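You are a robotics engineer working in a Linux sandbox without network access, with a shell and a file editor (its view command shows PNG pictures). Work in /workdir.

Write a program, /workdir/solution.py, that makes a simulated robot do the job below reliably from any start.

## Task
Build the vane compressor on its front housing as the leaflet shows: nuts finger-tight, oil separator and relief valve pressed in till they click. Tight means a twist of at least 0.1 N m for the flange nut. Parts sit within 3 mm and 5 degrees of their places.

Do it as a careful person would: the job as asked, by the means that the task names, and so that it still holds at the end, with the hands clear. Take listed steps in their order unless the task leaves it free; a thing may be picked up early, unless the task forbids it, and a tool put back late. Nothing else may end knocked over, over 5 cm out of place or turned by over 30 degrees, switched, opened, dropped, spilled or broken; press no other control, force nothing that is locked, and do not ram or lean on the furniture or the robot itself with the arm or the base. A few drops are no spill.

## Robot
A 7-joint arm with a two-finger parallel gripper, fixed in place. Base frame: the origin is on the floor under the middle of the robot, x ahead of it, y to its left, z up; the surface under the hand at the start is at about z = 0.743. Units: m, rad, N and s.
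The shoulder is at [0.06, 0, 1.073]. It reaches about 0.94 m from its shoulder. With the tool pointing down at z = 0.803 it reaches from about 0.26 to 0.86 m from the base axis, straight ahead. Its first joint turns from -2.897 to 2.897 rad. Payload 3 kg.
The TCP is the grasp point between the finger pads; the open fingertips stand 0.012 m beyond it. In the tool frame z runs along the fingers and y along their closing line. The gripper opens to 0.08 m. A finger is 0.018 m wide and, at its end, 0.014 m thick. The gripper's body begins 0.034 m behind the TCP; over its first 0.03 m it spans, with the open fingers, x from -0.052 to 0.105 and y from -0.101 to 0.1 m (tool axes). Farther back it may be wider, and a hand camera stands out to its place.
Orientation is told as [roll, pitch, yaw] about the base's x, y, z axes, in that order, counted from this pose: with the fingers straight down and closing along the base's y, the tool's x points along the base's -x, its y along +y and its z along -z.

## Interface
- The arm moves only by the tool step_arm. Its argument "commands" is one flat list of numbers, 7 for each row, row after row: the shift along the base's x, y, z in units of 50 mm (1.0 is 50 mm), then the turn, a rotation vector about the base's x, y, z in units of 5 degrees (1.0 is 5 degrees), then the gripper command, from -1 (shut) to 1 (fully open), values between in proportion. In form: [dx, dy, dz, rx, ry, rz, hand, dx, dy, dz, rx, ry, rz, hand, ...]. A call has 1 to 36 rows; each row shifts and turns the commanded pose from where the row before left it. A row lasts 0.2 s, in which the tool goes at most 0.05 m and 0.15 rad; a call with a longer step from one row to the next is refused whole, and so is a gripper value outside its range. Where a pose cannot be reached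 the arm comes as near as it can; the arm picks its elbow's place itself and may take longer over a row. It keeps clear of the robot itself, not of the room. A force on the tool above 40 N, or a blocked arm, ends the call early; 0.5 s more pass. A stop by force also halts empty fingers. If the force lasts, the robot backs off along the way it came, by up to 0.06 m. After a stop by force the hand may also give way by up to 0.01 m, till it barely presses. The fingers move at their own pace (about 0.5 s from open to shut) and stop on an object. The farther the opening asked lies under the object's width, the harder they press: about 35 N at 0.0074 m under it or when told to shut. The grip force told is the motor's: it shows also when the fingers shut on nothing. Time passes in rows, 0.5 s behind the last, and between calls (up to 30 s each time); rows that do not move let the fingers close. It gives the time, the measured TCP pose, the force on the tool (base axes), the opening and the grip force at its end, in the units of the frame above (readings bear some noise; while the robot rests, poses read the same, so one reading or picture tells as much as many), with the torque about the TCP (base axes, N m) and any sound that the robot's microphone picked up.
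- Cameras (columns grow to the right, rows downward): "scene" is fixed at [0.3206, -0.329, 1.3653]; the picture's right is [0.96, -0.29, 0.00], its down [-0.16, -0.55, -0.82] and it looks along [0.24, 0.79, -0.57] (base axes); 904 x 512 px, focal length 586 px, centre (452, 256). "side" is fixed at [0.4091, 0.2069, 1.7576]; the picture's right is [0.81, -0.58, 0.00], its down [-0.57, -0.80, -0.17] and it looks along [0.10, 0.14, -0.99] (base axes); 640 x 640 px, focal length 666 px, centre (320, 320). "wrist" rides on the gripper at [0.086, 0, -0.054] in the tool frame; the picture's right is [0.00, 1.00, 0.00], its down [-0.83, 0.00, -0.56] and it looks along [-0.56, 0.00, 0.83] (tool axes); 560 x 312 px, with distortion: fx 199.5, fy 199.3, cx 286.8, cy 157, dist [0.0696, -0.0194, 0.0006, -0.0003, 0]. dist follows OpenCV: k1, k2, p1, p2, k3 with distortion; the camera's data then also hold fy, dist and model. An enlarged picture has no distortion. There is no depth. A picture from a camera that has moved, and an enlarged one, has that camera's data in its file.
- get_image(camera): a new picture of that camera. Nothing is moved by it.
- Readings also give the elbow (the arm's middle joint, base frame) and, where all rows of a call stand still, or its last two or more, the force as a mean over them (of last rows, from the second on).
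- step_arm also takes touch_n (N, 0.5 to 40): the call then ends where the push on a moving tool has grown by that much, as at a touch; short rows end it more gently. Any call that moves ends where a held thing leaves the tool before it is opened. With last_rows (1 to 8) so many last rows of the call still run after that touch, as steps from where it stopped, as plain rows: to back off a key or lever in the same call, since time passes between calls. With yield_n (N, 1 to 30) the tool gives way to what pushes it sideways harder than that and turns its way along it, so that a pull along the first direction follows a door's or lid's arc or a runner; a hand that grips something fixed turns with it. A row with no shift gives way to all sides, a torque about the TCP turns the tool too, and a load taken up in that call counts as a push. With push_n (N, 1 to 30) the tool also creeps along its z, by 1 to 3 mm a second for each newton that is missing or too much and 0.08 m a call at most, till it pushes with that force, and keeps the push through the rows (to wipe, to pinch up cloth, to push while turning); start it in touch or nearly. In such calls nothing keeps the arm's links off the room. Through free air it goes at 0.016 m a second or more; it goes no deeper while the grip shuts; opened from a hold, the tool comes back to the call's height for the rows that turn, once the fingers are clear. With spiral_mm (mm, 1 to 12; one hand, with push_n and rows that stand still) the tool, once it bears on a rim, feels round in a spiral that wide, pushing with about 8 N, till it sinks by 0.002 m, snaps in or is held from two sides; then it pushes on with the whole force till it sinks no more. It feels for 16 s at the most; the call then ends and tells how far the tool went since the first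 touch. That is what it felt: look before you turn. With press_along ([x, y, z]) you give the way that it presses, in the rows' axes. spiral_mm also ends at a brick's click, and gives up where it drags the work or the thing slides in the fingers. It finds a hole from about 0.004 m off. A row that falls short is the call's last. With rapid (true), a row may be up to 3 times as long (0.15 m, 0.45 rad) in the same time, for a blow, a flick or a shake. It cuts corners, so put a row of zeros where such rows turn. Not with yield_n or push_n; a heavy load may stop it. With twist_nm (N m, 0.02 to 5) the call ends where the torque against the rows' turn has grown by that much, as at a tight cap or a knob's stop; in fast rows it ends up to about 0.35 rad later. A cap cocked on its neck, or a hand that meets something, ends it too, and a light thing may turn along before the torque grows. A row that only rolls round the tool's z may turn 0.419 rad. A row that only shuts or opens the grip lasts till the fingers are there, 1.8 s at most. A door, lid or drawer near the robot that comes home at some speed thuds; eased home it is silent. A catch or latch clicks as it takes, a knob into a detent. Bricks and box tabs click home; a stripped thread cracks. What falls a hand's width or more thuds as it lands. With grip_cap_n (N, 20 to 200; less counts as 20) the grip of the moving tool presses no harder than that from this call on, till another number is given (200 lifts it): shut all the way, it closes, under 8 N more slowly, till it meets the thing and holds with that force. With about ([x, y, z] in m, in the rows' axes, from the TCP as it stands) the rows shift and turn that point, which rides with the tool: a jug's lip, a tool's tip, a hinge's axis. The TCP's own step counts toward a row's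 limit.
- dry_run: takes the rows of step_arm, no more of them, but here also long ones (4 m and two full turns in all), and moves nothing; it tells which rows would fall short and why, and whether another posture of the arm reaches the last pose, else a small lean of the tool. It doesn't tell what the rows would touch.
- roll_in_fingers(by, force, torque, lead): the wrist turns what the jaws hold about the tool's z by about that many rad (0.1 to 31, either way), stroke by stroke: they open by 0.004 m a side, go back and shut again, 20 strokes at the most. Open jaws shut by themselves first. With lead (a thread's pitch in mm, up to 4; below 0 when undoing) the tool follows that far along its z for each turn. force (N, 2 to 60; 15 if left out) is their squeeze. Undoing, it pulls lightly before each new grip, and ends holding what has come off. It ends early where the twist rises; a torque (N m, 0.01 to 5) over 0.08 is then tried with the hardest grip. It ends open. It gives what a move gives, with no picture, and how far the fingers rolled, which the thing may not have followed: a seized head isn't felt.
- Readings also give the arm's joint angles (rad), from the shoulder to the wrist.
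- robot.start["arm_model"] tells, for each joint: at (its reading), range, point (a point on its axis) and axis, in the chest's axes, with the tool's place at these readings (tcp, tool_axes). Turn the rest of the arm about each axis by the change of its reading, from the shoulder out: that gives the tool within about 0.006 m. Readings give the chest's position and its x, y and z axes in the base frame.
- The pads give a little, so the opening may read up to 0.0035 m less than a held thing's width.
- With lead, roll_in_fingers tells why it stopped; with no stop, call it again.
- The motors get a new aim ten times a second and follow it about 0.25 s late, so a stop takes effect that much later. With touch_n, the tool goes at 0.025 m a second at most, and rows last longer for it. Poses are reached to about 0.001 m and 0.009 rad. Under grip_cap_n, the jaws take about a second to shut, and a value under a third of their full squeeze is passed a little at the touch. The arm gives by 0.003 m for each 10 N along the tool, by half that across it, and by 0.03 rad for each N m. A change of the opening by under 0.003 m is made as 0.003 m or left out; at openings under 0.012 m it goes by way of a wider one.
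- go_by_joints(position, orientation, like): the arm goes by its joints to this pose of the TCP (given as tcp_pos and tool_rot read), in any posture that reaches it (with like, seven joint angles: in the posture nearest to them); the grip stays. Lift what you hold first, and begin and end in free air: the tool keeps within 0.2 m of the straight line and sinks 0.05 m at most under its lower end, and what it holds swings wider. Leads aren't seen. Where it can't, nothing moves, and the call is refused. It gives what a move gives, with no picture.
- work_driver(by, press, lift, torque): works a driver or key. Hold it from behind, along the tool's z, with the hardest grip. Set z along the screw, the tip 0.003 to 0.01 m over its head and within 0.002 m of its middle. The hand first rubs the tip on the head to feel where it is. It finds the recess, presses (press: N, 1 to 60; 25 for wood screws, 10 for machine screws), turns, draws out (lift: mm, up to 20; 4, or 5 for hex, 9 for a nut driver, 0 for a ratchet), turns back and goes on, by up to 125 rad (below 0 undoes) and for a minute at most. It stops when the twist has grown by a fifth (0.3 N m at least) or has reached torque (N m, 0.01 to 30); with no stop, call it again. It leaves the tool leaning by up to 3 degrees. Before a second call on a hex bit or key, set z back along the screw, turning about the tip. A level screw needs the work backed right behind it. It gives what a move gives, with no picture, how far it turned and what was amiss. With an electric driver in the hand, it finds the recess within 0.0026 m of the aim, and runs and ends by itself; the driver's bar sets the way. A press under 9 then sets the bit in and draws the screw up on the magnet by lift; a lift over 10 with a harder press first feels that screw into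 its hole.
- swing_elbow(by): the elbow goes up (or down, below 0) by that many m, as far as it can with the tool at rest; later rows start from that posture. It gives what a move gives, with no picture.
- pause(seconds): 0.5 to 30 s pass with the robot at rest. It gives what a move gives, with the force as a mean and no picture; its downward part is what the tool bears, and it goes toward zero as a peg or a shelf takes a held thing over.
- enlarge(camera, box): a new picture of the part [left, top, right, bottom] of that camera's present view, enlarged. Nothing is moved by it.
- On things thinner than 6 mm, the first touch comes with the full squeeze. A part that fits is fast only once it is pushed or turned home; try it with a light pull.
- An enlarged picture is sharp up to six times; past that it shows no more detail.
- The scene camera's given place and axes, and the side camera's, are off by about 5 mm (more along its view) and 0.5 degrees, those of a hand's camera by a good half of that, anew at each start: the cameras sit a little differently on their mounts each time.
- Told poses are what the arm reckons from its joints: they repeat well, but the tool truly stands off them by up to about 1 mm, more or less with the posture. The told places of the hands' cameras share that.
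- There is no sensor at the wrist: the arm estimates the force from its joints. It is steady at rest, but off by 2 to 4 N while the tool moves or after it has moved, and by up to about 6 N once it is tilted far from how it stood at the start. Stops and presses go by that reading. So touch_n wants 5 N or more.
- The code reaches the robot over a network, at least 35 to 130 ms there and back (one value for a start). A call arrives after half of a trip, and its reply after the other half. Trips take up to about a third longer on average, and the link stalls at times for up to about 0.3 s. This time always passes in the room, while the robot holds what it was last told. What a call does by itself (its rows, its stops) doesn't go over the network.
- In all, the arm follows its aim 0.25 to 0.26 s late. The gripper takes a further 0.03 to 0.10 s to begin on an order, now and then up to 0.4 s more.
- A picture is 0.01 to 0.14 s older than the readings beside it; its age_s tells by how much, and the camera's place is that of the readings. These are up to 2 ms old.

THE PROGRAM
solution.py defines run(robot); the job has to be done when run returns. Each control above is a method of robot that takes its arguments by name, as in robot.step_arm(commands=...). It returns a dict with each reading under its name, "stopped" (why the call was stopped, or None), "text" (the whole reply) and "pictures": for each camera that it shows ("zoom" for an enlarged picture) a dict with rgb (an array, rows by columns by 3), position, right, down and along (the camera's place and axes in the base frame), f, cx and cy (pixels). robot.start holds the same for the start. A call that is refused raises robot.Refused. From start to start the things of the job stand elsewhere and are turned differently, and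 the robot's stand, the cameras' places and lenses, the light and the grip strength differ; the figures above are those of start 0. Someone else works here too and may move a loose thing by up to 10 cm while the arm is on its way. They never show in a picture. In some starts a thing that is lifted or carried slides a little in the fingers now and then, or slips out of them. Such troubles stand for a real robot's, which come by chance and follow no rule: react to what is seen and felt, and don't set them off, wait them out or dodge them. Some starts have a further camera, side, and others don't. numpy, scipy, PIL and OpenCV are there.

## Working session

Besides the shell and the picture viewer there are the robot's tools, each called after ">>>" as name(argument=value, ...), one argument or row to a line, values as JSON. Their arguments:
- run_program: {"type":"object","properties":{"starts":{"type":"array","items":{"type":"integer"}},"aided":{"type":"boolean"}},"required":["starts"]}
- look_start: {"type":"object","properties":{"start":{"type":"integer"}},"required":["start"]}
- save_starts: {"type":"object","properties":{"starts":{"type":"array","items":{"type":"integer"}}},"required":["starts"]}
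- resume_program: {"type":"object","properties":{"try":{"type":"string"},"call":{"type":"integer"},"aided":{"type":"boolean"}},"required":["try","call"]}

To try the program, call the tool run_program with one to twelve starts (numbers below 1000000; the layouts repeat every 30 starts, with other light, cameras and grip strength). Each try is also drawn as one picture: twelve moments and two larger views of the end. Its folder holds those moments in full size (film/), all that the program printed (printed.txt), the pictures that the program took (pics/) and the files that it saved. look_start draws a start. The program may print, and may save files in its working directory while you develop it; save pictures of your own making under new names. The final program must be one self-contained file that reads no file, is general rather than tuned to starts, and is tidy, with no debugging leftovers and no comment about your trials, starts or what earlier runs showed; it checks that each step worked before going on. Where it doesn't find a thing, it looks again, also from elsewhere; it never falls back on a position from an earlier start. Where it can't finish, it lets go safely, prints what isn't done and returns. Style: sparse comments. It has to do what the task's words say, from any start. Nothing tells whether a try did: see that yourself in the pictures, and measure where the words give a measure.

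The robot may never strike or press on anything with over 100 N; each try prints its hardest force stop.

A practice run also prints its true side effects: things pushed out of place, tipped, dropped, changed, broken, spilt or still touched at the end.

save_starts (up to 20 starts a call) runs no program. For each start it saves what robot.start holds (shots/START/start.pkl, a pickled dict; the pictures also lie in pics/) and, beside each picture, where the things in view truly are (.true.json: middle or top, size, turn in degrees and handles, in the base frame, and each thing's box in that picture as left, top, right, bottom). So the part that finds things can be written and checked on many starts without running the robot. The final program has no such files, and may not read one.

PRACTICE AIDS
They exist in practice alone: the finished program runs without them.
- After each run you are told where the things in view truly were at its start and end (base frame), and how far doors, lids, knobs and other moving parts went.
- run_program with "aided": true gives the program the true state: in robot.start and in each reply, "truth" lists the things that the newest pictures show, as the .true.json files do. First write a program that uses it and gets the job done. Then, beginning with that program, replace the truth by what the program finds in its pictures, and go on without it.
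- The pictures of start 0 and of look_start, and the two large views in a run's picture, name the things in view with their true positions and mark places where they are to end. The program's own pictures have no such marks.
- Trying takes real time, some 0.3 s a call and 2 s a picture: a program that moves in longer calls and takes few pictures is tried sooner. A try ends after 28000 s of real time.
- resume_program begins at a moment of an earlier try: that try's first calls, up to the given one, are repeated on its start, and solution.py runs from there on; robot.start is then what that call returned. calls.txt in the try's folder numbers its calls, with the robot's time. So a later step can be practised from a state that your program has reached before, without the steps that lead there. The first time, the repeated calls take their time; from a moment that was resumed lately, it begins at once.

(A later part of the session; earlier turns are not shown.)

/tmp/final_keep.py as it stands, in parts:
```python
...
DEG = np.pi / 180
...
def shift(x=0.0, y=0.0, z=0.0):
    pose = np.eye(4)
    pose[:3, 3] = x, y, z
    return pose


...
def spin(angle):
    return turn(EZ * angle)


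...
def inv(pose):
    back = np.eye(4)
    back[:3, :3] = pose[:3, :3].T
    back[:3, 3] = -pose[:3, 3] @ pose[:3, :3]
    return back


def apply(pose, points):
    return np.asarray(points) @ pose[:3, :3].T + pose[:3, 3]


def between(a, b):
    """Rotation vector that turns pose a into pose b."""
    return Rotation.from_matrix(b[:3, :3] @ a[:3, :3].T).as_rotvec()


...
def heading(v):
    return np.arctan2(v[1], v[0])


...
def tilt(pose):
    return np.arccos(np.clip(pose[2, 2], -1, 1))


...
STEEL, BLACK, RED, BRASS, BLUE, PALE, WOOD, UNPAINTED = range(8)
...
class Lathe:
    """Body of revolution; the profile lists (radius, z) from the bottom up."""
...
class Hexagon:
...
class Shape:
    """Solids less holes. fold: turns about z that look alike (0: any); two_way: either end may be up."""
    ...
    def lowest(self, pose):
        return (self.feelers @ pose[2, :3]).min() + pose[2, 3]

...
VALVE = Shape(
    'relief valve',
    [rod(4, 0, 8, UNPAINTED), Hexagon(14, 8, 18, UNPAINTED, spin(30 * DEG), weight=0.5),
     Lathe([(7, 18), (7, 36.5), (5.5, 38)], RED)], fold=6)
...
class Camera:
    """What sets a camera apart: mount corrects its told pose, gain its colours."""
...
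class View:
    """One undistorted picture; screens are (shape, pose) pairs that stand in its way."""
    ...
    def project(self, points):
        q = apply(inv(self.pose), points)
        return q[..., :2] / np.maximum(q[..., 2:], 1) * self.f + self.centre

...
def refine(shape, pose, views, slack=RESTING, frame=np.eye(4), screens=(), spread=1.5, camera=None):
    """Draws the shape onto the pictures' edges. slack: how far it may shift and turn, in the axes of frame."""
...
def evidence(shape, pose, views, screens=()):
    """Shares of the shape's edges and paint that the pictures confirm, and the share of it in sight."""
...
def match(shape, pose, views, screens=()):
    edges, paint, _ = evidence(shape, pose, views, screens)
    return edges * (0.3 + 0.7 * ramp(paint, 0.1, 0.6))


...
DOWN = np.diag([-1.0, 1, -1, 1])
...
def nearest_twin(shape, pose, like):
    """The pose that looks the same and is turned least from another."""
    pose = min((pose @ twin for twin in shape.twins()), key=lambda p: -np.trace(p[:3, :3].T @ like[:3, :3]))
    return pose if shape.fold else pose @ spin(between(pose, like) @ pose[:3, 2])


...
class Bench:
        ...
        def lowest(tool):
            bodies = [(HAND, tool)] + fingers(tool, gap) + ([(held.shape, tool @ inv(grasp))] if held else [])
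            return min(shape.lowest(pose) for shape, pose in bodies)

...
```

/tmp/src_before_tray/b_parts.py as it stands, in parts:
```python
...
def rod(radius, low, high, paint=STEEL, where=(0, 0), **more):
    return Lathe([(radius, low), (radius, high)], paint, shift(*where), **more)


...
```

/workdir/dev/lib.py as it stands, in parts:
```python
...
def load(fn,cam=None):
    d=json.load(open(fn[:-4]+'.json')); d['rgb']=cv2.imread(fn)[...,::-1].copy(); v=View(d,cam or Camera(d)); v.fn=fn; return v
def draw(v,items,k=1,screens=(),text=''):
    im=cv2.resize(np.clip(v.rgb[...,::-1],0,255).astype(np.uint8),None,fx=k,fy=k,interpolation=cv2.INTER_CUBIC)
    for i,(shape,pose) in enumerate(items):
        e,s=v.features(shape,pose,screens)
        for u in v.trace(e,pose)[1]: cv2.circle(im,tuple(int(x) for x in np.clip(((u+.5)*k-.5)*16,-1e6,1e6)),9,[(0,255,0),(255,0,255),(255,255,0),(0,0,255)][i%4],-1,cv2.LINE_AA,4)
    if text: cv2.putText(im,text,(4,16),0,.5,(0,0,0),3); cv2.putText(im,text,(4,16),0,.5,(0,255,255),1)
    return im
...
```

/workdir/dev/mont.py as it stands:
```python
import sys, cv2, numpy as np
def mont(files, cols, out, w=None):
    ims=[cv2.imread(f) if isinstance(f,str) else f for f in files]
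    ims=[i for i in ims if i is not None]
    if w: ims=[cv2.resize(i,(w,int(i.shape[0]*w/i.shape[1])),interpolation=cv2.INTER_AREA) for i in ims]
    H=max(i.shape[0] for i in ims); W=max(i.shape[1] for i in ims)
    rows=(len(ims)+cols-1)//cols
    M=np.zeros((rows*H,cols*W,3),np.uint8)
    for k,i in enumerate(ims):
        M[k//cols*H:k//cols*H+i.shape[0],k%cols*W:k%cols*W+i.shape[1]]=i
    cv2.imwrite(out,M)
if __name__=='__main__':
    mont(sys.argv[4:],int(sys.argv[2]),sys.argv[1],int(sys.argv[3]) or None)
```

```bash
cd /workdir/dev && cat > t37.py <<'E'
from lib import *
SH={s.name:s for s in list(globals().values()) if isinstance(s,Shape)}
def pk(f):
    d=pickle.load(open(f,'rb')); c=Camera.__new__(Camera); c.mount,c.gain=d['mount'],d['gain']
    v=View.__new__(View); v.camera=c; v.rgb=(cv2.imdecode(d['raw'],1)*c.gain).astype(np.float32); v.told,v.f,v.centre=d['told'],d['f'],d['centre']
    v.extent=np.array(v.rgb.shape[1::-1]); v.screens=[(SH[n],p) for n,p in d['own']]
    return v,[(SH[n],p) for n,p in d['items']],[(SH[n],p) for n,p in d['screens']]
def cases(name,kind,runs='0[23]*'):
    for f in sorted(glob.glob(f'/workdir/runs/{runs}/v*_{kind}.pkl')):
        try:
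            d=pickle.load(open(f,'rb'))
            if d['items'] and d['items'][0][0]==name: yield f,*pk(f)
        except Exception as e: pass
if __name__=='__main__':
    ims=[]
    for f,v,items,sc in cases('relief valve','hover','03*'):
        tool=v.screens[0][1].copy(); tool[:3,3]=(v.screens[0][1][:3,3]+v.screens[1][1][:3,3])/2
        if tilt(tool@DOWN)>0.05: continue
        nominal=nearest_twin(VALVE,tool@inv(shift(z=35.5)@DOWN),items[0][1])
        fr=spin(heading(tool[:3,1])-np.pi/2); sl=np.array([1e-3,1,5,1e-5,1e-5,1e-5])
        a=refine(VALVE,nominal,[v],sl,fr,sc); b=refine(VALVE,a,[v],sl+[3,0,0,0,.2,0],fr,sc); c=refine(VALVE,a,[v],sl+[0,0,0,0,0,.2],fr,sc)
        print(f[14:30],*[f'{evidence(VALVE,p,[v],sc)[0]:.2f} {(apply(p,VALVE.middle)-apply(nominal,VALVE.middle))@fr[:3,:3]} {between(nominal,p)@fr[:3,:3]/DEG}' for p in (a,b,c)])
        if 'start43/v072' in f or 'start41' in f:
            u=v.project(apply(a,VALVE.middle)).astype(int)*4
            ims+=[draw(v,[(VALVE,p)],4,sc)[u[1]-280:u[1]+340,u[0]-180:u[0]+180] for p in (a,b)]
    cv2.imwrite('/tmp/m.png',np.hstack(ims))
E
PYTHONPATH=.:$PYTHONPATH python3 t37.py
```

```text
030_start32/v079 0.50 [ 0.   -0.02  0.29] [ 0. -0.  0.] 0.65 [ 1.26 -0.05 -0.37] [ 0.   -0.84  0.  ] 0.50 [ 0.   -0.04  0.29] [ 0.   -0.   -0.02]
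030_start34/v090 0.25 [-0.   -0.03  0.35] [-0. -0. -0.] 0.26 [-0.72 -0.02  1.11] [-0.  -1.4 -0. ] 0.25 [-0.   -0.05  0.37] [-0.   -0.   -2.98]
031_start35/v078 0.61 [ 0.   -0.14  0.33] [ 0. -0.  0.] 0.68 [ 0.66 -0.15 -0.05] [ 0.   -0.38  0.  ] 0.63 [ 0.   -0.1   0.33] [ 0.  -0.   3.7]
031_start37/v063 0.47 [ 0.   -0.09  0.01] [-0. -0.  0.] 0.64 [ 1.51 -0.06 -0.81] [-0.   -0.36  0.  ] 0.50 [ 0.   -0.09  0.  ] [-0.   -0.    1.51]
031_start38/v063 0.64 [ 0.    0.34 -0.54] [-0. -0.  0.] 0.65 [ 0.39  0.4  -0.73] [-0.   -0.34  0.  ] 0.70 [ 0.    0.39 -0.54] [-0.   -0.    6.59]
032_start39/v086 0.61 [0.   0.19 0.04] [-0. -0.  0.] 0.66 [ 0.69  0.19 -0.38] [-0.   -0.41  0.  ] 0.62 [0.   0.21 0.04] [-0.   -0.    1.77]
032_start40/v090 0.49 [ 0.   -0.2   0.11] [-0. -0.  0.] 0.72 [ 1.58 -0.11 -0.67] [ 0.   -0.77  0.  ] 0.49 [ 0.   -0.2   0.11] [-0.   -0.    0.17]
032_start41/v132 0.52 [0.   0.07 0.06] [-0. -0.  0.] 0.68 [ 1.4   0.01 -0.76] [-0.   -0.54  0.  ] 0.54 [0.   0.07 0.06] [-0.   -0.   -3.02]
034_start43/v072 0.53 [0.   0.13 0.66] [ 0. -0. -0.] 0.70 [ 1.28  0.07 -0.11] [ 0.   -0.36 -0.  ] 0.52 [0.   0.13 0.66] [ 0.   -0.   -0.22]
034_start43/v073 0.54 [0.   0.17 0.37] [ 0. -0.  0.] 0.70 [ 1.26  0.1  -0.37] [ 0.   -0.43  0.  ] 0.54 [0.   0.18 0.37] [ 0.   -0.    0.66]
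034_start44/v070 0.47 [ 0.    0.24 -1.99] [ 0. -0. -0.] 0.63 [ 1.71  0.24 -2.97] [ 0.   -0.51  0.  ] 0.46 [ 0.    0.19 -1.99] [ 0.   -0.   -3.82]
034_start66/v064 0.44 [ 0.   -0.4  -0.28] [ 0. -0. -0.] 0.63 [ 1.95 -0.46 -1.38] [ 0.   -0.53 -0.  ] 0.43 [ 0.   -0.51 -0.27] [-0.   -0.   -2.19]
```

View /tmp/m.png

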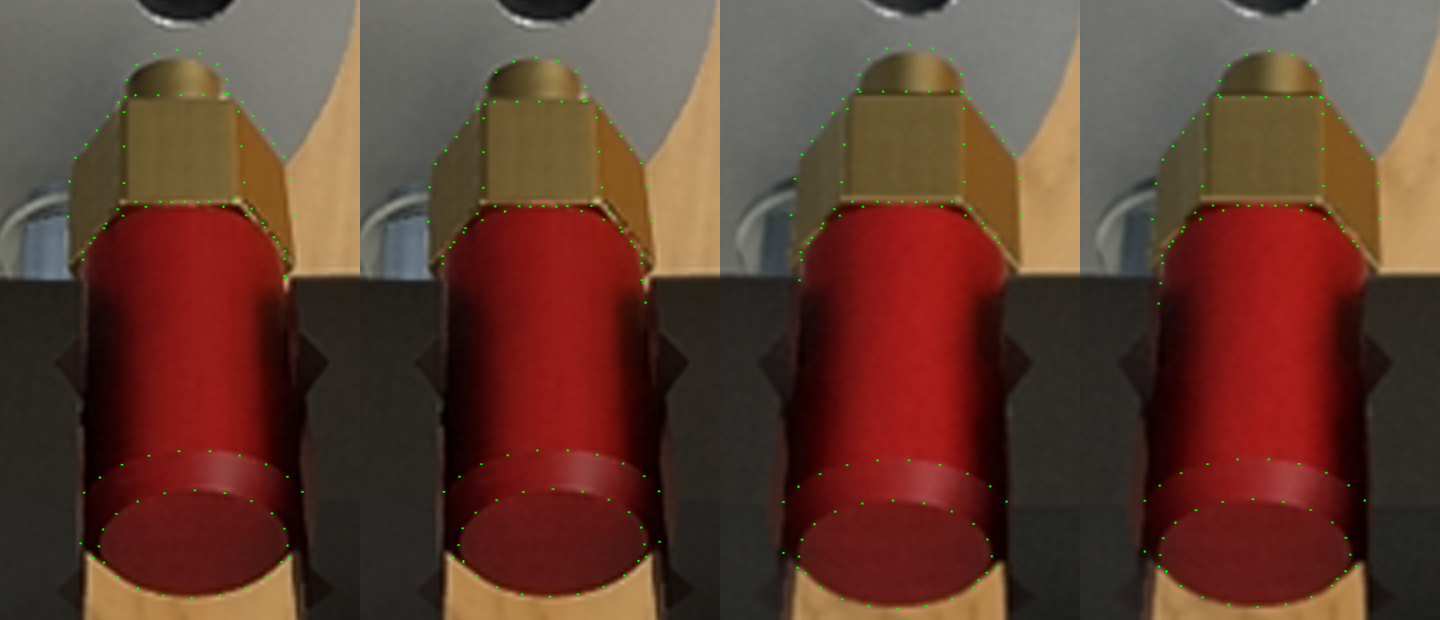

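```bash
cd /workdir/dev && cat > t38.py <<'E'
from t37 import *
C=[]
for f,v,items,sc in cases('relief valve','hover'):
    tool=v.screens[0][1].copy(); tool[:3,3]=(v.screens[0][1][:3,3]+v.screens[1][1][:3,3])/2
    if tilt(tool@DOWN)>0.05 or any(f[:26]==c[0][:26] for c in C): continue
    nominal=nearest_twin(VALVE,tool@inv(shift(z=35.5)@DOWN),items[0][1])
    fr=spin(heading(tool[:3,1])-np.pi/2)
    a=refine(VALVE,nominal,[v],np.array([1e-3,1,5,1e-5,1e-5,1e-5]),fr,sc)
    if evidence(VALVE,a,[v],sc)[0]>.38: C.append((f,v,a,fr,[]))
print(len(C))
sl=np.array([1e-3,1,5,1e-5,1e-5,1e-5])
def make(tip,stem,af,h0,h1,cap,c0,top):
    s=Shape('v',[Lathe([(stem-tip,0),(stem,tip),(stem,8)],UNPAINTED),Hexagon(af,h0,h1,UNPAINTED,spin(30*DEG),weight=.5),Lathe([(cap,h1),(cap,c0),(top,38)],RED)],fold=6)
    s.__dict__['skin']=VALVE.skin; return s
def score(p,show=False):
    s=make(**p); out=[]; xs=[]
    for f,v,a,fr,sc in C:
        q=refine(s,a,[v],sl,fr,sc,spread=.6); out.append(evidence(s,q,[v],sc)[0])
        if show:
            b=refine(s,q,[v],sl+[3,0,0,0,.2,0],fr,sc); xs.append([*((b-q)[:3,3]@fr[:3,:3]),evidence(s,b,[v],sc)[0]])
    if show: print('slide',np.array(out)); print('free ',np.array(xs)[:,3]); print('dx   ',np.array(xs)[:,0])
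    return np.mean(out)
p=dict(tip=.01,stem=4,af=14,h0=8,h1=18,cap=7,c0=36.5,top=5.5); best=score(p,True)
for step in (.3,.15,.08):
    for k in p:
        for sgn in (1,-1):
            while True:
                q={**p,k:round(p[k]+sgn*step,2)}
                if q['tip']<0: break
                s=score(q)
                if s<=best+1e-3: break
                p,best=q,s
    print(p,best,flush=True)
score(p,True)
E
PYTHONPATH=.:$PYTHONPATH timeout 550 python3 t38.py
```

```text
17
slide [0.52 0.51 0.47 0.54 0.46 0.61 0.54 0.48 0.6  0.46 0.65 0.61 0.46 0.49 0.5  0.46 0.41]
free  [0.59 0.64 0.61 0.58 0.69 0.66 0.65 0.67 0.69 0.66 0.67 0.68 0.73 0.7  0.71 0.65 0.66]
dx    [0.87 1.63 2.28 0.89 3.45 0.78 1.16 1.56 0.85 1.68 0.56 0.86 1.86 1.57 1.44 1.89 2.15]
{'tip': 0.61, 'stem': 4, 'af': 13.4, 'h0': 7.7, 'h1': 18.3, 'cap': 6.7, 'c0': 36.2, 'top': 5.5} 0.6259497056288721
{'tip': 0.76, 'stem': 3.85, 'af': 13.4, 'h0': 7.7, 'h1': 18.0, 'cap': 6.7, 'c0': 36.05, 'top': 5.5} 0.6609448655402209
{'tip': 0.6, 'stem': 3.85, 'af': 13.4, 'h0': 7.7, 'h1': 17.92, 'cap': 6.62, 'c0': 36.13, 'top': 5.5} 0.6712303154957977
slide [0.61 0.67 0.65 0.62 0.51 0.73 0.74 0.69 0.69 0.67 0.67 0.73 0.72 0.72 0.74 0.68 0.59]
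free  [0.66 0.68 0.71 0.64 0.71 0.74 0.74 0.73 0.7  0.69 0.75 0.75 0.76 0.74 0.75 0.72 0.67]
dx    [-0.65 -0.3   0.83 -0.48  2.22 -0.45 -0.01  0.58 -0.32  0.46 -0.92 -0.33  0.67  0.5   0.08  0.75  1.  ]
```

```bash
cd /workdir/dev && sed -i '/^p=dict/,$d' t38.py && cat >> t38.py <<'E'
p=dict(tip=.6,stem=3.9,af=13.5,h0=8,h1=18,cap=6.7,c0=36.2,top=5.5); print(score(p,True))
N=make(**p); del N.__dict__['skin']
for kind in ('gauge','recheck','confirm'):
    o=[]
    for f,v,items,sc in cases('relief valve',kind):
        P=items[0][1]
        Q=shift(z=(VALVE.lowest(P)-N.lowest(P)))@P
        o.append([match(S,refine(S,X,[v],screens=sc),[v],sc) for S,X in ((VALVE,P),(N,Q))])
    o=np.array(o); o=o[o.max(1)>.3]; print(kind,len(o),o.mean(0),o.min(0),(o[:,1]-o[:,0]).min())
E
PYTHONPATH=.:$PYTHONPATH timeout 550 python3 t38.py; cd ..; for r in runs/03[0-4]*; do awk '/=====/{n=$4$5} /grasp now/{print n, $5}' $r/printed.txt; done | sort | awk '{a[$1]=a[$1]" "$2} END{for(k in a) print k":"a[k]}' | cut -c1-900
```

```text
17
slide [0.63 0.68 0.61 0.62 0.51 0.67 0.7  0.66 0.67 0.68 0.68 0.71 0.7  0.69 0.76 0.64 0.58]
free  [0.67 0.69 0.7  0.63 0.73 0.7  0.7  0.69 0.69 0.7  0.74 0.72 0.76 0.7  0.76 0.67 0.67]
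dx    [-0.5  -0.03  0.88 -0.39  2.26 -0.38  0.11  0.48 -0.34  0.57 -0.83 -0.26  0.78  0.36  0.21  0.78  1.  ]
0.6585024072198757
gauge 51 [0.63 0.66] [0.43 0.36] -0.29236070793763497
recheck 44 [0.67 0.66] [0.5  0.54] -0.11726558429701828
confirm 32 [0.6  0.61] [0.4  0.48] -0.14849087975671715
valvesleeve: 0.55(2.6,0.4,-1.2)0.6deg
oilseparator: 0.45(-0.0,-0.1,-0.1)0.0deg 0.45(0.0,0.4,0.5)0.0deg
reliefvalve: 0.57(-0.0,-0.1,-2.0)0.0deg 0.63(2.1,0.2,-2.8)0.7deg 0.64(1.6,-0.1,-0.6)0.5deg 0.67(1.5,-0.2,-0.3)0.8deg 0.67(1.9,0.0,-0.8)0.7deg 0.70(1.7,0.1,-0.5)0.4deg
ovalcylinder: 0.70(1.1,0.3,-0.5)1.2deg 0.76(4.1,-0.3,-0.7)4.6deg 0.79(0.4,-0.3,-1.2)0.5deg 0.82(-2.2,0.2,-4.6)5.0deg 0.85(-1.5,-0.1,-0.7)2.2deg
flangenut: 0.41(0.0,0.5,-3.0)0.0deg 0.49(0.0,0.0,-4.6)0.0deg 0.65(6.6,0.3,-1.8)5.3deg 0.67(0.0,0.7,-2.3)0.0deg
```

```bash
cd /workdir/dev && sed -i '/^p=dict/,$d' t38.py && cat >> t38.py <<'E'
p=dict(tip=.6,stem=3.9,af=13.5,h0=8,h1=18,cap=6.7,c0=36.2,top=5.5)
N=make(**p); del N.__dict__['skin']
ims=[]
for kind in ('gauge','confirm'):
    for f,v,items,sc in cases('relief valve',kind):
        P=items[0][1]
        Q=shift(z=(VALVE.lowest(P)-N.lowest(P)))@P
        r=[(S,refine(S,X,[v],screens=sc,spread=sp)) for S,X,sp in ((VALVE,P,1.5),(N,Q,1.5),(N,Q,1))]
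        m=[match(S,X,[v],sc) for S,X in r]
        if m[1]<m[0]-.07 and m[0]>.4:
            print(f[14:],np.array(m),[np.array(evidence(S,X,[v],sc)) for S,X in r],(r[1][1]-P)[:3,3])
E
PYTHONPATH=.:$PYTHONPATH timeout 550 python3 t38.py
```

```text
17
021_start2/v073_gauge.pkl [0.7  0.41 0.41] [array([0.7 , 0.96, 0.95]), array([0.41, 1.  , 0.96]), array([0.41, 1.  , 0.96])] [ 0.09 -0.02  0.  ]
025_start6/v158_gauge.pkl [0.62 0.43 0.41] [array([0.62, 0.93, 0.99]), array([0.43, 0.99, 0.99]), array([0.41, 0.99, 0.99])] [-0.26 -0.11  0.  ]
029_start10/v136_gauge.pkl [0.57 0.48 0.5 ] [array([0.57, 0.97, 0.93]), array([0.48, 0.97, 0.94]), array([0.5 , 0.96, 0.94])] [ 0.22 -0.07  0.  ]
029_start10/v137_gauge.pkl [0.48 0.36 0.34] [array([0.48, 0.89, 0.99]), array([0.36, 0.99, 0.99]), array([0.34, 0.95, 0.99])] [ 1.02 -0.01  0.  ]
029_start7/v143_gauge.pkl [0.61 0.42 0.43] [array([0.61, 0.99, 0.99]), array([0.42, 0.99, 0.99]), array([0.43, 0.99, 0.99])] [-0.27 -0.38  0.  ]
029_start7/v144_gauge.pkl [0.75 0.67 0.67] [array([0.75, 0.97, 0.93]), array([0.67, 0.97, 0.93]), array([0.67, 0.97, 0.93])] [-0.09 -0.02  0.  ]
029_start9/v162_gauge.pkl [0.63 0.5  0.5 ] [array([0.63, 0.84, 0.99]), array([0.5 , 0.98, 0.99]), array([0.5 , 0.98, 0.99])] [0.15 0.03 0.  ]
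030_start34/v096_gauge.pkl [0.67 0.54 0.54] [array([0.67, 0.86, 0.99]), array([0.54, 0.99, 0.99]), array([0.54, 0.99, 0.99])] [-0.04 -0.05  0.  ]
034_start42/v078_gauge.pkl [0.73 0.53 0.53] [array([0.73, 0.89, 0.99]), array([0.53, 0.99, 0.99]), array([0.53, 0.99, 0.99])] [ 0.07 -0.01  0.  ]
026_start1/v101_confirm.pkl [0.73 0.59 0.59] [array([0.73, 0.85, 0.99]), array([0.59, 0.92, 0.99]), array([0.59, 0.92, 0.99])] [-0.12 -0.07  0.  ]
026_start1/v102_confirm.pkl [0.75 0.62 0.62] [array([0.75, 0.82, 0.99]), array([0.62, 0.99, 0.99]), array([0.62, 0.99, 0.99])] [-0.15 -0.35  0.  ]
029_start7/v138_confirm.pkl [0.69 0.59 0.59] [array([0.69, 0.99, 0.99]), array([0.59, 1.  , 0.99]), array([0.59, 1.  , 0.99])] [ 0.09  0.09 -0.26]
030_start32/v076_confirm.pkl [0.73 0.6  0.6 ] [array([0.73, 0.93, 0.99]), array([0.6 , 0.99, 0.99]), array([0.6 , 0.99, 0.99])] [-0.14 -0.17  0.  ]
030_start32/v077_confirm.pkl [0.7  0.55 0.55] [array([0.7 , 0.9 , 0.99]), array([0.55, 0.99, 0.99]), array([0.55, 0.99, 0.99])] [-0.16 -0.14  0.  ]
030_start34/v081_confirm.pkl [0.69 0.56 0.56] [array([0.69, 0.91, 0.99]), array([0.56, 0.98, 0.99]), array([0.56, 0.98, 0.99])] [-0.08 -0.07  0.  ]
```

```bash
cd /workdir/dev && sed -i '/^p=dict/,$d' t38.py && cat >> t38.py <<'E'
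O=[(kind,list(cases('relief valve',kind))) for kind in ('gauge','recheck','confirm')]
for p in (dict(tip=.6,stem=4,af=14,h0=8,h1=18,cap=7,c0=36.5,top=5.5),dict(tip=.8,stem=4,af=14,h0=8,h1=18,cap=7,c0=36.5,top=5.5),dict(tip=.7,stem=3.9,af=13.8,h0=8,h1=18,cap=6.9,c0=36.4,top=5.5)):
    print(p,score(p,True))
    N=make(**p); del N.__dict__['skin']
    for kind,cs in O:
        o=[]
        for f,v,items,sc in cs:
            P=items[0][1]
            Q=shift(z=(VALVE.lowest(P)-N.lowest(P)))@P
            o.append([match(S,refine(S,X,[v],screens=sc),[v],sc) for S,X in ((VALVE,P),(N,Q))])
        o=np.array(o); o=o[o.max(1)>.3]; print(kind,len(o),o.mean(0),o.min(0),round((o[:,1]-o[:,0]).min(),2))
E
PYTHONPATH=.:$PYTHONPATH timeout 550 python3 t38.py
```

```text
17
slide [0.55 0.57 0.5  0.58 0.48 0.64 0.61 0.52 0.67 0.53 0.66 0.62 0.5  0.56 0.57 0.5  0.45]
free  [0.56 0.6  0.58 0.59 0.67 0.65 0.65 0.63 0.68 0.64 0.67 0.63 0.7  0.65 0.66 0.61 0.6 ]
dx    [ 0.03  1.    1.81  0.27  3.07  0.45  0.71  1.12  0.42  1.24 -0.06  0.52  1.46  1.19  1.02  1.49  1.71]
{'tip': 0.6, 'stem': 4, 'af': 14, 'h0': 8, 'h1': 18, 'cap': 7, 'c0': 36.5, 'top': 5.5} 0.5594540575173312
gauge 51 [0.63 0.63] [0.43 0.43] -0.0
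recheck 44 [0.67 0.67] [0.5  0.55] -0.01
confirm 32 [0.6 0.6] [0.4  0.37] -0.03
slide [0.54 0.58 0.52 0.57 0.48 0.62 0.61 0.54 0.65 0.54 0.64 0.61 0.52 0.57 0.58 0.51 0.48]
free  [0.54 0.58 0.56 0.58 0.65 0.64 0.64 0.61 0.66 0.62 0.65 0.62 0.68 0.62 0.64 0.59 0.59]
dx    [-0.16  0.76  1.7   0.12  2.96  0.45  0.63  1.08  0.3   1.11 -0.2   0.42  1.3   1.17  0.9   1.46  1.59]
{'tip': 0.8, 'stem': 4, 'af': 14, 'h0': 8, 'h1': 18, 'cap': 7, 'c0': 36.5, 'top': 5.5} 0.5611645526476374
gauge 51 [0.63 0.63] [0.43 0.43] -0.0
recheck 44 [0.67 0.68] [0.5  0.57] -0.01
confirm 32 [0.6  0.62] [0.4  0.39] -0.01
slide [0.58 0.62 0.53 0.58 0.49 0.65 0.66 0.58 0.67 0.59 0.66 0.65 0.61 0.62 0.63 0.53 0.52]
free  [0.61 0.63 0.6  0.6  0.69 0.66 0.64 0.63 0.68 0.64 0.69 0.67 0.73 0.66 0.68 0.58 0.62]
dx    [-0.22  0.45  1.37 -0.12  2.67  0.02  0.2   0.78  0.01  0.78 -0.52  0.13  1.02  0.74  0.6   1.13  1.32]
{'tip': 0.7, 'stem': 3.9, 'af': 13.8, 'h0': 8, 'h1': 18, 'cap': 6.9, 'c0': 36.4, 'top': 5.5} 0.5993684776336328
gauge 51 [0.63 0.68] [0.43 0.45] -0.07
recheck 44 [0.67 0.72] [0.5 0.6] -0.04
confirm 32 [0.6  0.64] [0.4  0.46] -0.01
```

```bash
cd /workdir; grep -n "VALVE" src/*.py; cat dev/build.sh
```

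```text
src/b_parts.py:203:SEPARATOR_PORT, VALVE_PORT = (0, 34), (0, -35)
src/b_parts.py:234:     rod(4.25, -0.01, 14.01, where=VALVE_PORT)] + [rod(4.5, -0.01, 14.01, where=p) for p in STUDS])
src/b_parts.py:238:VALVE = Shape(
src/b_parts.py:246:RACKED = {VANE: [(-57, 26 * k, 5) for k in range(-2, 3)], VALVE: [(-7, -44, 10)], SEPARATOR: [(55, -43.5, 10)]}
src/b_parts.py:251:    + [rod(7, 9, TRAY_TOP + 1, where=p[:2], weight=0) for p in RACKED[VALVE] + RACKED[SEPARATOR]])
src/e_bench.py:13:        self.slack = shape in (BEARING, NUT, VALVE, SEPARATOR)
src/f_survey.py:19:    VALVE: [(ON_SIDE, 1), (ON_HEAD, 6)],
src/g_plan.py:48:        VALVE: [pinches(14, (18, 36.5), (12, 23, 28), spin(k * 15 * DEG), overhangs=(5.8,)) for k in range(4)],
src/g_plan.py:112:        rocks = {BEARING: (0, 12, 24), NUT: (0, 10, 20), VANE: (), VALVE: (), SEPARATOR: ()}.get(shape, (0,))
src/h_job.py:15:    + [(VALVE, PLATE, shift(*VALVE_PORT, 6), 8, (8, 2.2), PLATE),
src/h_job.py:17:SNAP_FITS = (VALVE, SEPARATOR)
#!/bin/bash
# build.sh [final | extra overlay files]
cd /workdir
if [ "$1" = final ]; then cat src/*.py | grep -v '#DBG$' > solution.py; else cat src/*.py dev/debug.py "$@" > solution.py; fi
python3 -m py_compile solution.py && wc -l solution.py
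```

```bash
cd /workdir; sed -n 195,260p src/b_parts.py
```

```text
    return edges[:, :3] + edges[:, 6:7] * unit(np.cross(edges[:, 3:6], eye - edges[:, :3]))


def rod(radius, low, high, paint=STEEL, where=(0, 0), **more):
    return Lathe([(radius, low), (radius, high)], paint, shift(*where), **more)


SLEEVE_HOLES = [(0, 39.6), (0, -39.6)]
SEPARATOR_PORT, VALVE_PORT = (0, 34), (0, -35)
SLOT_PITCH = 72 * DEG
LEAFLET_LEAN = 27 * DEG
TRAY_TOP = 18.0

HOUSING = Shape(
    'front housing',
    [rod(50, -15.6, 0), rod(30, -52, -15.6, BLUE, weight=0), ArcMark(20 * DEG), ArcMark(200 * DEG),
     Box((-69.5, -64.5, -62), (69.5, 64.5, -52), BLUE, weight=0.3)]
    + [rod(3.62, 0, 46.7, UNPAINTED, p) for p in STUDS]
    + [Lathe([(4, 46.7), (4, STUD_TOP - 1), (3.2, STUD_TOP)], STEEL, shift(*p), weight=0.5) for p in STUDS]
    + [rod(7, -52, -46, STEEL, p, weight=0) for p in lattice([-59, 59], [-54, 54])],
    [rod(12.15, -15.5, 0.01)])
BEARING = Shape(
    'needle bearing', [Lathe([(11.1, 0), (12, 0.9), (12, 14.6), (11.1, 15.5)])],
    [Lathe([(8.95, -0.01), (8.25, 0.7), (8.25, 14.8), (8.95, 15.51)])], fold=0, two_way=True)
CYLINDER = Shape(
    'oval cylinder', [rod(49.9, 0, 40)],
    [rod(28, -0.01, 40.01, stretch=1.25)] + [rod(4.5, -0.01, 40.01, where=p) for p in STUDS]
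    + [rod(6.85, -0.01, 40.01, where=p) for p in SLEEVE_HOLES], two_way=True)
ROTOR = Shape(
    'slotted rotor',
    [rod(7, 0, 14, BLACK), rod(8, 14, 38), rod(27.4, 38, 77.5), Lathe([(8, 77.5), (8, 102.2), (6.2, 104)])],
    [Box((8, 5.7, 37.99), (30, 10.3, 77.51), at=spin(k * SLOT_PITCH), weight=2) for k in range(5)], fold=5)
VANE = Shape('vane', [Box((-8, -2, 0), (8, 2, 39.4), BLACK, radius=0.9)], fold=2, two_way=True)
SLEEVE = Shape(
    'valve sleeve', [Lathe([(5.5, 0), (6.5, 1), (6.5, 38.4), (5.5, 39.4)], BRASS)],
    [rod(4.75, -0.01, 39.41, UNPAINTED)], fold=0, two_way=True)
PLATE = Shape(
    'end plate', [rod(50, 0, 14), rod(18, 14, 25.5)],
    [rod(12.25, 10, 25.51), rod(9, -0.01, 10.01, weight=0), rod(5.8, -0.01, 14.01, where=SEPARATOR_PORT),
     rod(4.25, -0.01, 14.01, where=VALVE_PORT)] + [rod(4.5, -0.01, 14.01, where=p) for p in STUDS])
NUT = Shape(
    'flange nut', [Lathe([(8, 0), (8.48, 0.5), (8.48, 2), (8, 2.5)]), Hexagon(12.85, 2.5, 18)],
    [rod(4.4, -0.01, 18.01)], fold=6)
VALVE = Shape(
    'relief valve',
    [rod(4, 0, 8, UNPAINTED), Hexagon(14, 8, 18, UNPAINTED, spin(30 * DEG), weight=0.5),
     Lathe([(7, 18), (7, 36.5), (5.5, 38)], RED)], fold=6)
SEPARATOR = Shape(
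    'oil separator',
    [rod(5.5, 0, 8, UNPAINTED), rod(11, 8, 16, BLACK), rod(11, 16, 23, UNPAINTED),
     Lathe([(11, 23), (11, 41.5), (8.5, 44)], BLACK)], fold=0)
RACKED = {VANE: [(-57, 26 * k, 5) for k in range(-2, 3)], VALVE: [(-7, -44, 10)], SEPARATOR: [(55, -43.5, 10)]}
TRAY = Shape(
    'tray', [Box((-83, -72.6, 0), (113, 73.7, TRAY_TOP), PALE), rod(16.8, TRAY_TOP, 42, BLACK, (67.2, 30.8))],
    [rod(6.75, 5, TRAY_TOP + 0.01, where=(-7, y)) for y in (8.55, 52.55)]
    + [Box((-9.7, -3.5, -1), (9.7, 3.5, 14), at=shift(*p), weight=0) for p in RACKED[VANE]]
    + [rod(7, 9, TRAY_TOP + 1, where=p[:2], weight=0) for p in RACKED[VALVE] + RACKED[SEPARATOR]])
LEAFLET = Shape('leaflet', [Box((-210, 0, 0), (210, 3, 297), PALE, turn(-EX * LEAFLET_LEAN))])

FINGERTIP = 12.5
FINGER = Shape('finger', [
    Box((-8.8, 0, -5.5), (8.8, 14.2, FINGERTIP)), Box((-10.5, 4, -36), (10.5, 26, -23)),
    Box((-10, -7, -21), (10, 0, 0), at=shift(0, 14.2, -5.5) @ turn(EX * 34 * DEG))])
HAND = Shape('hand', [
    Box((-19.5, -101, -62), (19.5, 101, -34), radius=4), Box((-29, -103, -104), (29, 103, -54), radius=10),
    Box((-52, -21, -100), (-25, 21, -52)), Box((-32, -95, -150), (32, 0, -104)), rod(50, -270, -104),
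```

```bash
cd /workdir; python3 - <<'E'
p='src/b_parts.py'
s=open(p).read()
old="""    [rod(4, 0, 8, UNPAINTED), Hexagon(14, 8, 18, UNPAINTED, spin(30 * DEG), weight=0.5),
     Lathe([(7, 18), (7, 36.5), (5.5, 38)], RED)], fold=6)
"""
new="""    [Lathe([(3.2, 0), (3.9, 0.7), (3.9, 8)], UNPAINTED), Hexagon(13.8, 8, 18, UNPAINTED, spin(30 * DEG), weight=0.5),
     Lathe([(6.9, 18), (6.9, 36.4), (5.5, 38)], RED)], fold=6)
"""
assert old in s
open(p,'w').write(s.replace(old,new))
E
dev/build.sh final; awk 'length>120' solution.py | wc -l; diff /tmp/final_036.py solution.py; cp solution.py /tmp/final_037.py
```

```text
2121 solution.py
0
330,331c330,331
<     [rod(4, 0, 8, UNPAINTED), Hexagon(14, 8, 18, UNPAINTED, spin(30 * DEG), weight=0.5),
<      Lathe([(7, 18), (7, 36.5), (5.5, 38)], RED)], fold=6)
---
>     [Lathe([(3.2, 0), (3.9, 0.7), (3.9, 8)], UNPAINTED), Hexagon(13.8, 8, 18, UNPAINTED, spin(30 * DEG), weight=0.5),
>      Lathe([(6.9, 18), (6.9, 36.4), (5.5, 38)], RED)], fold=6)
```

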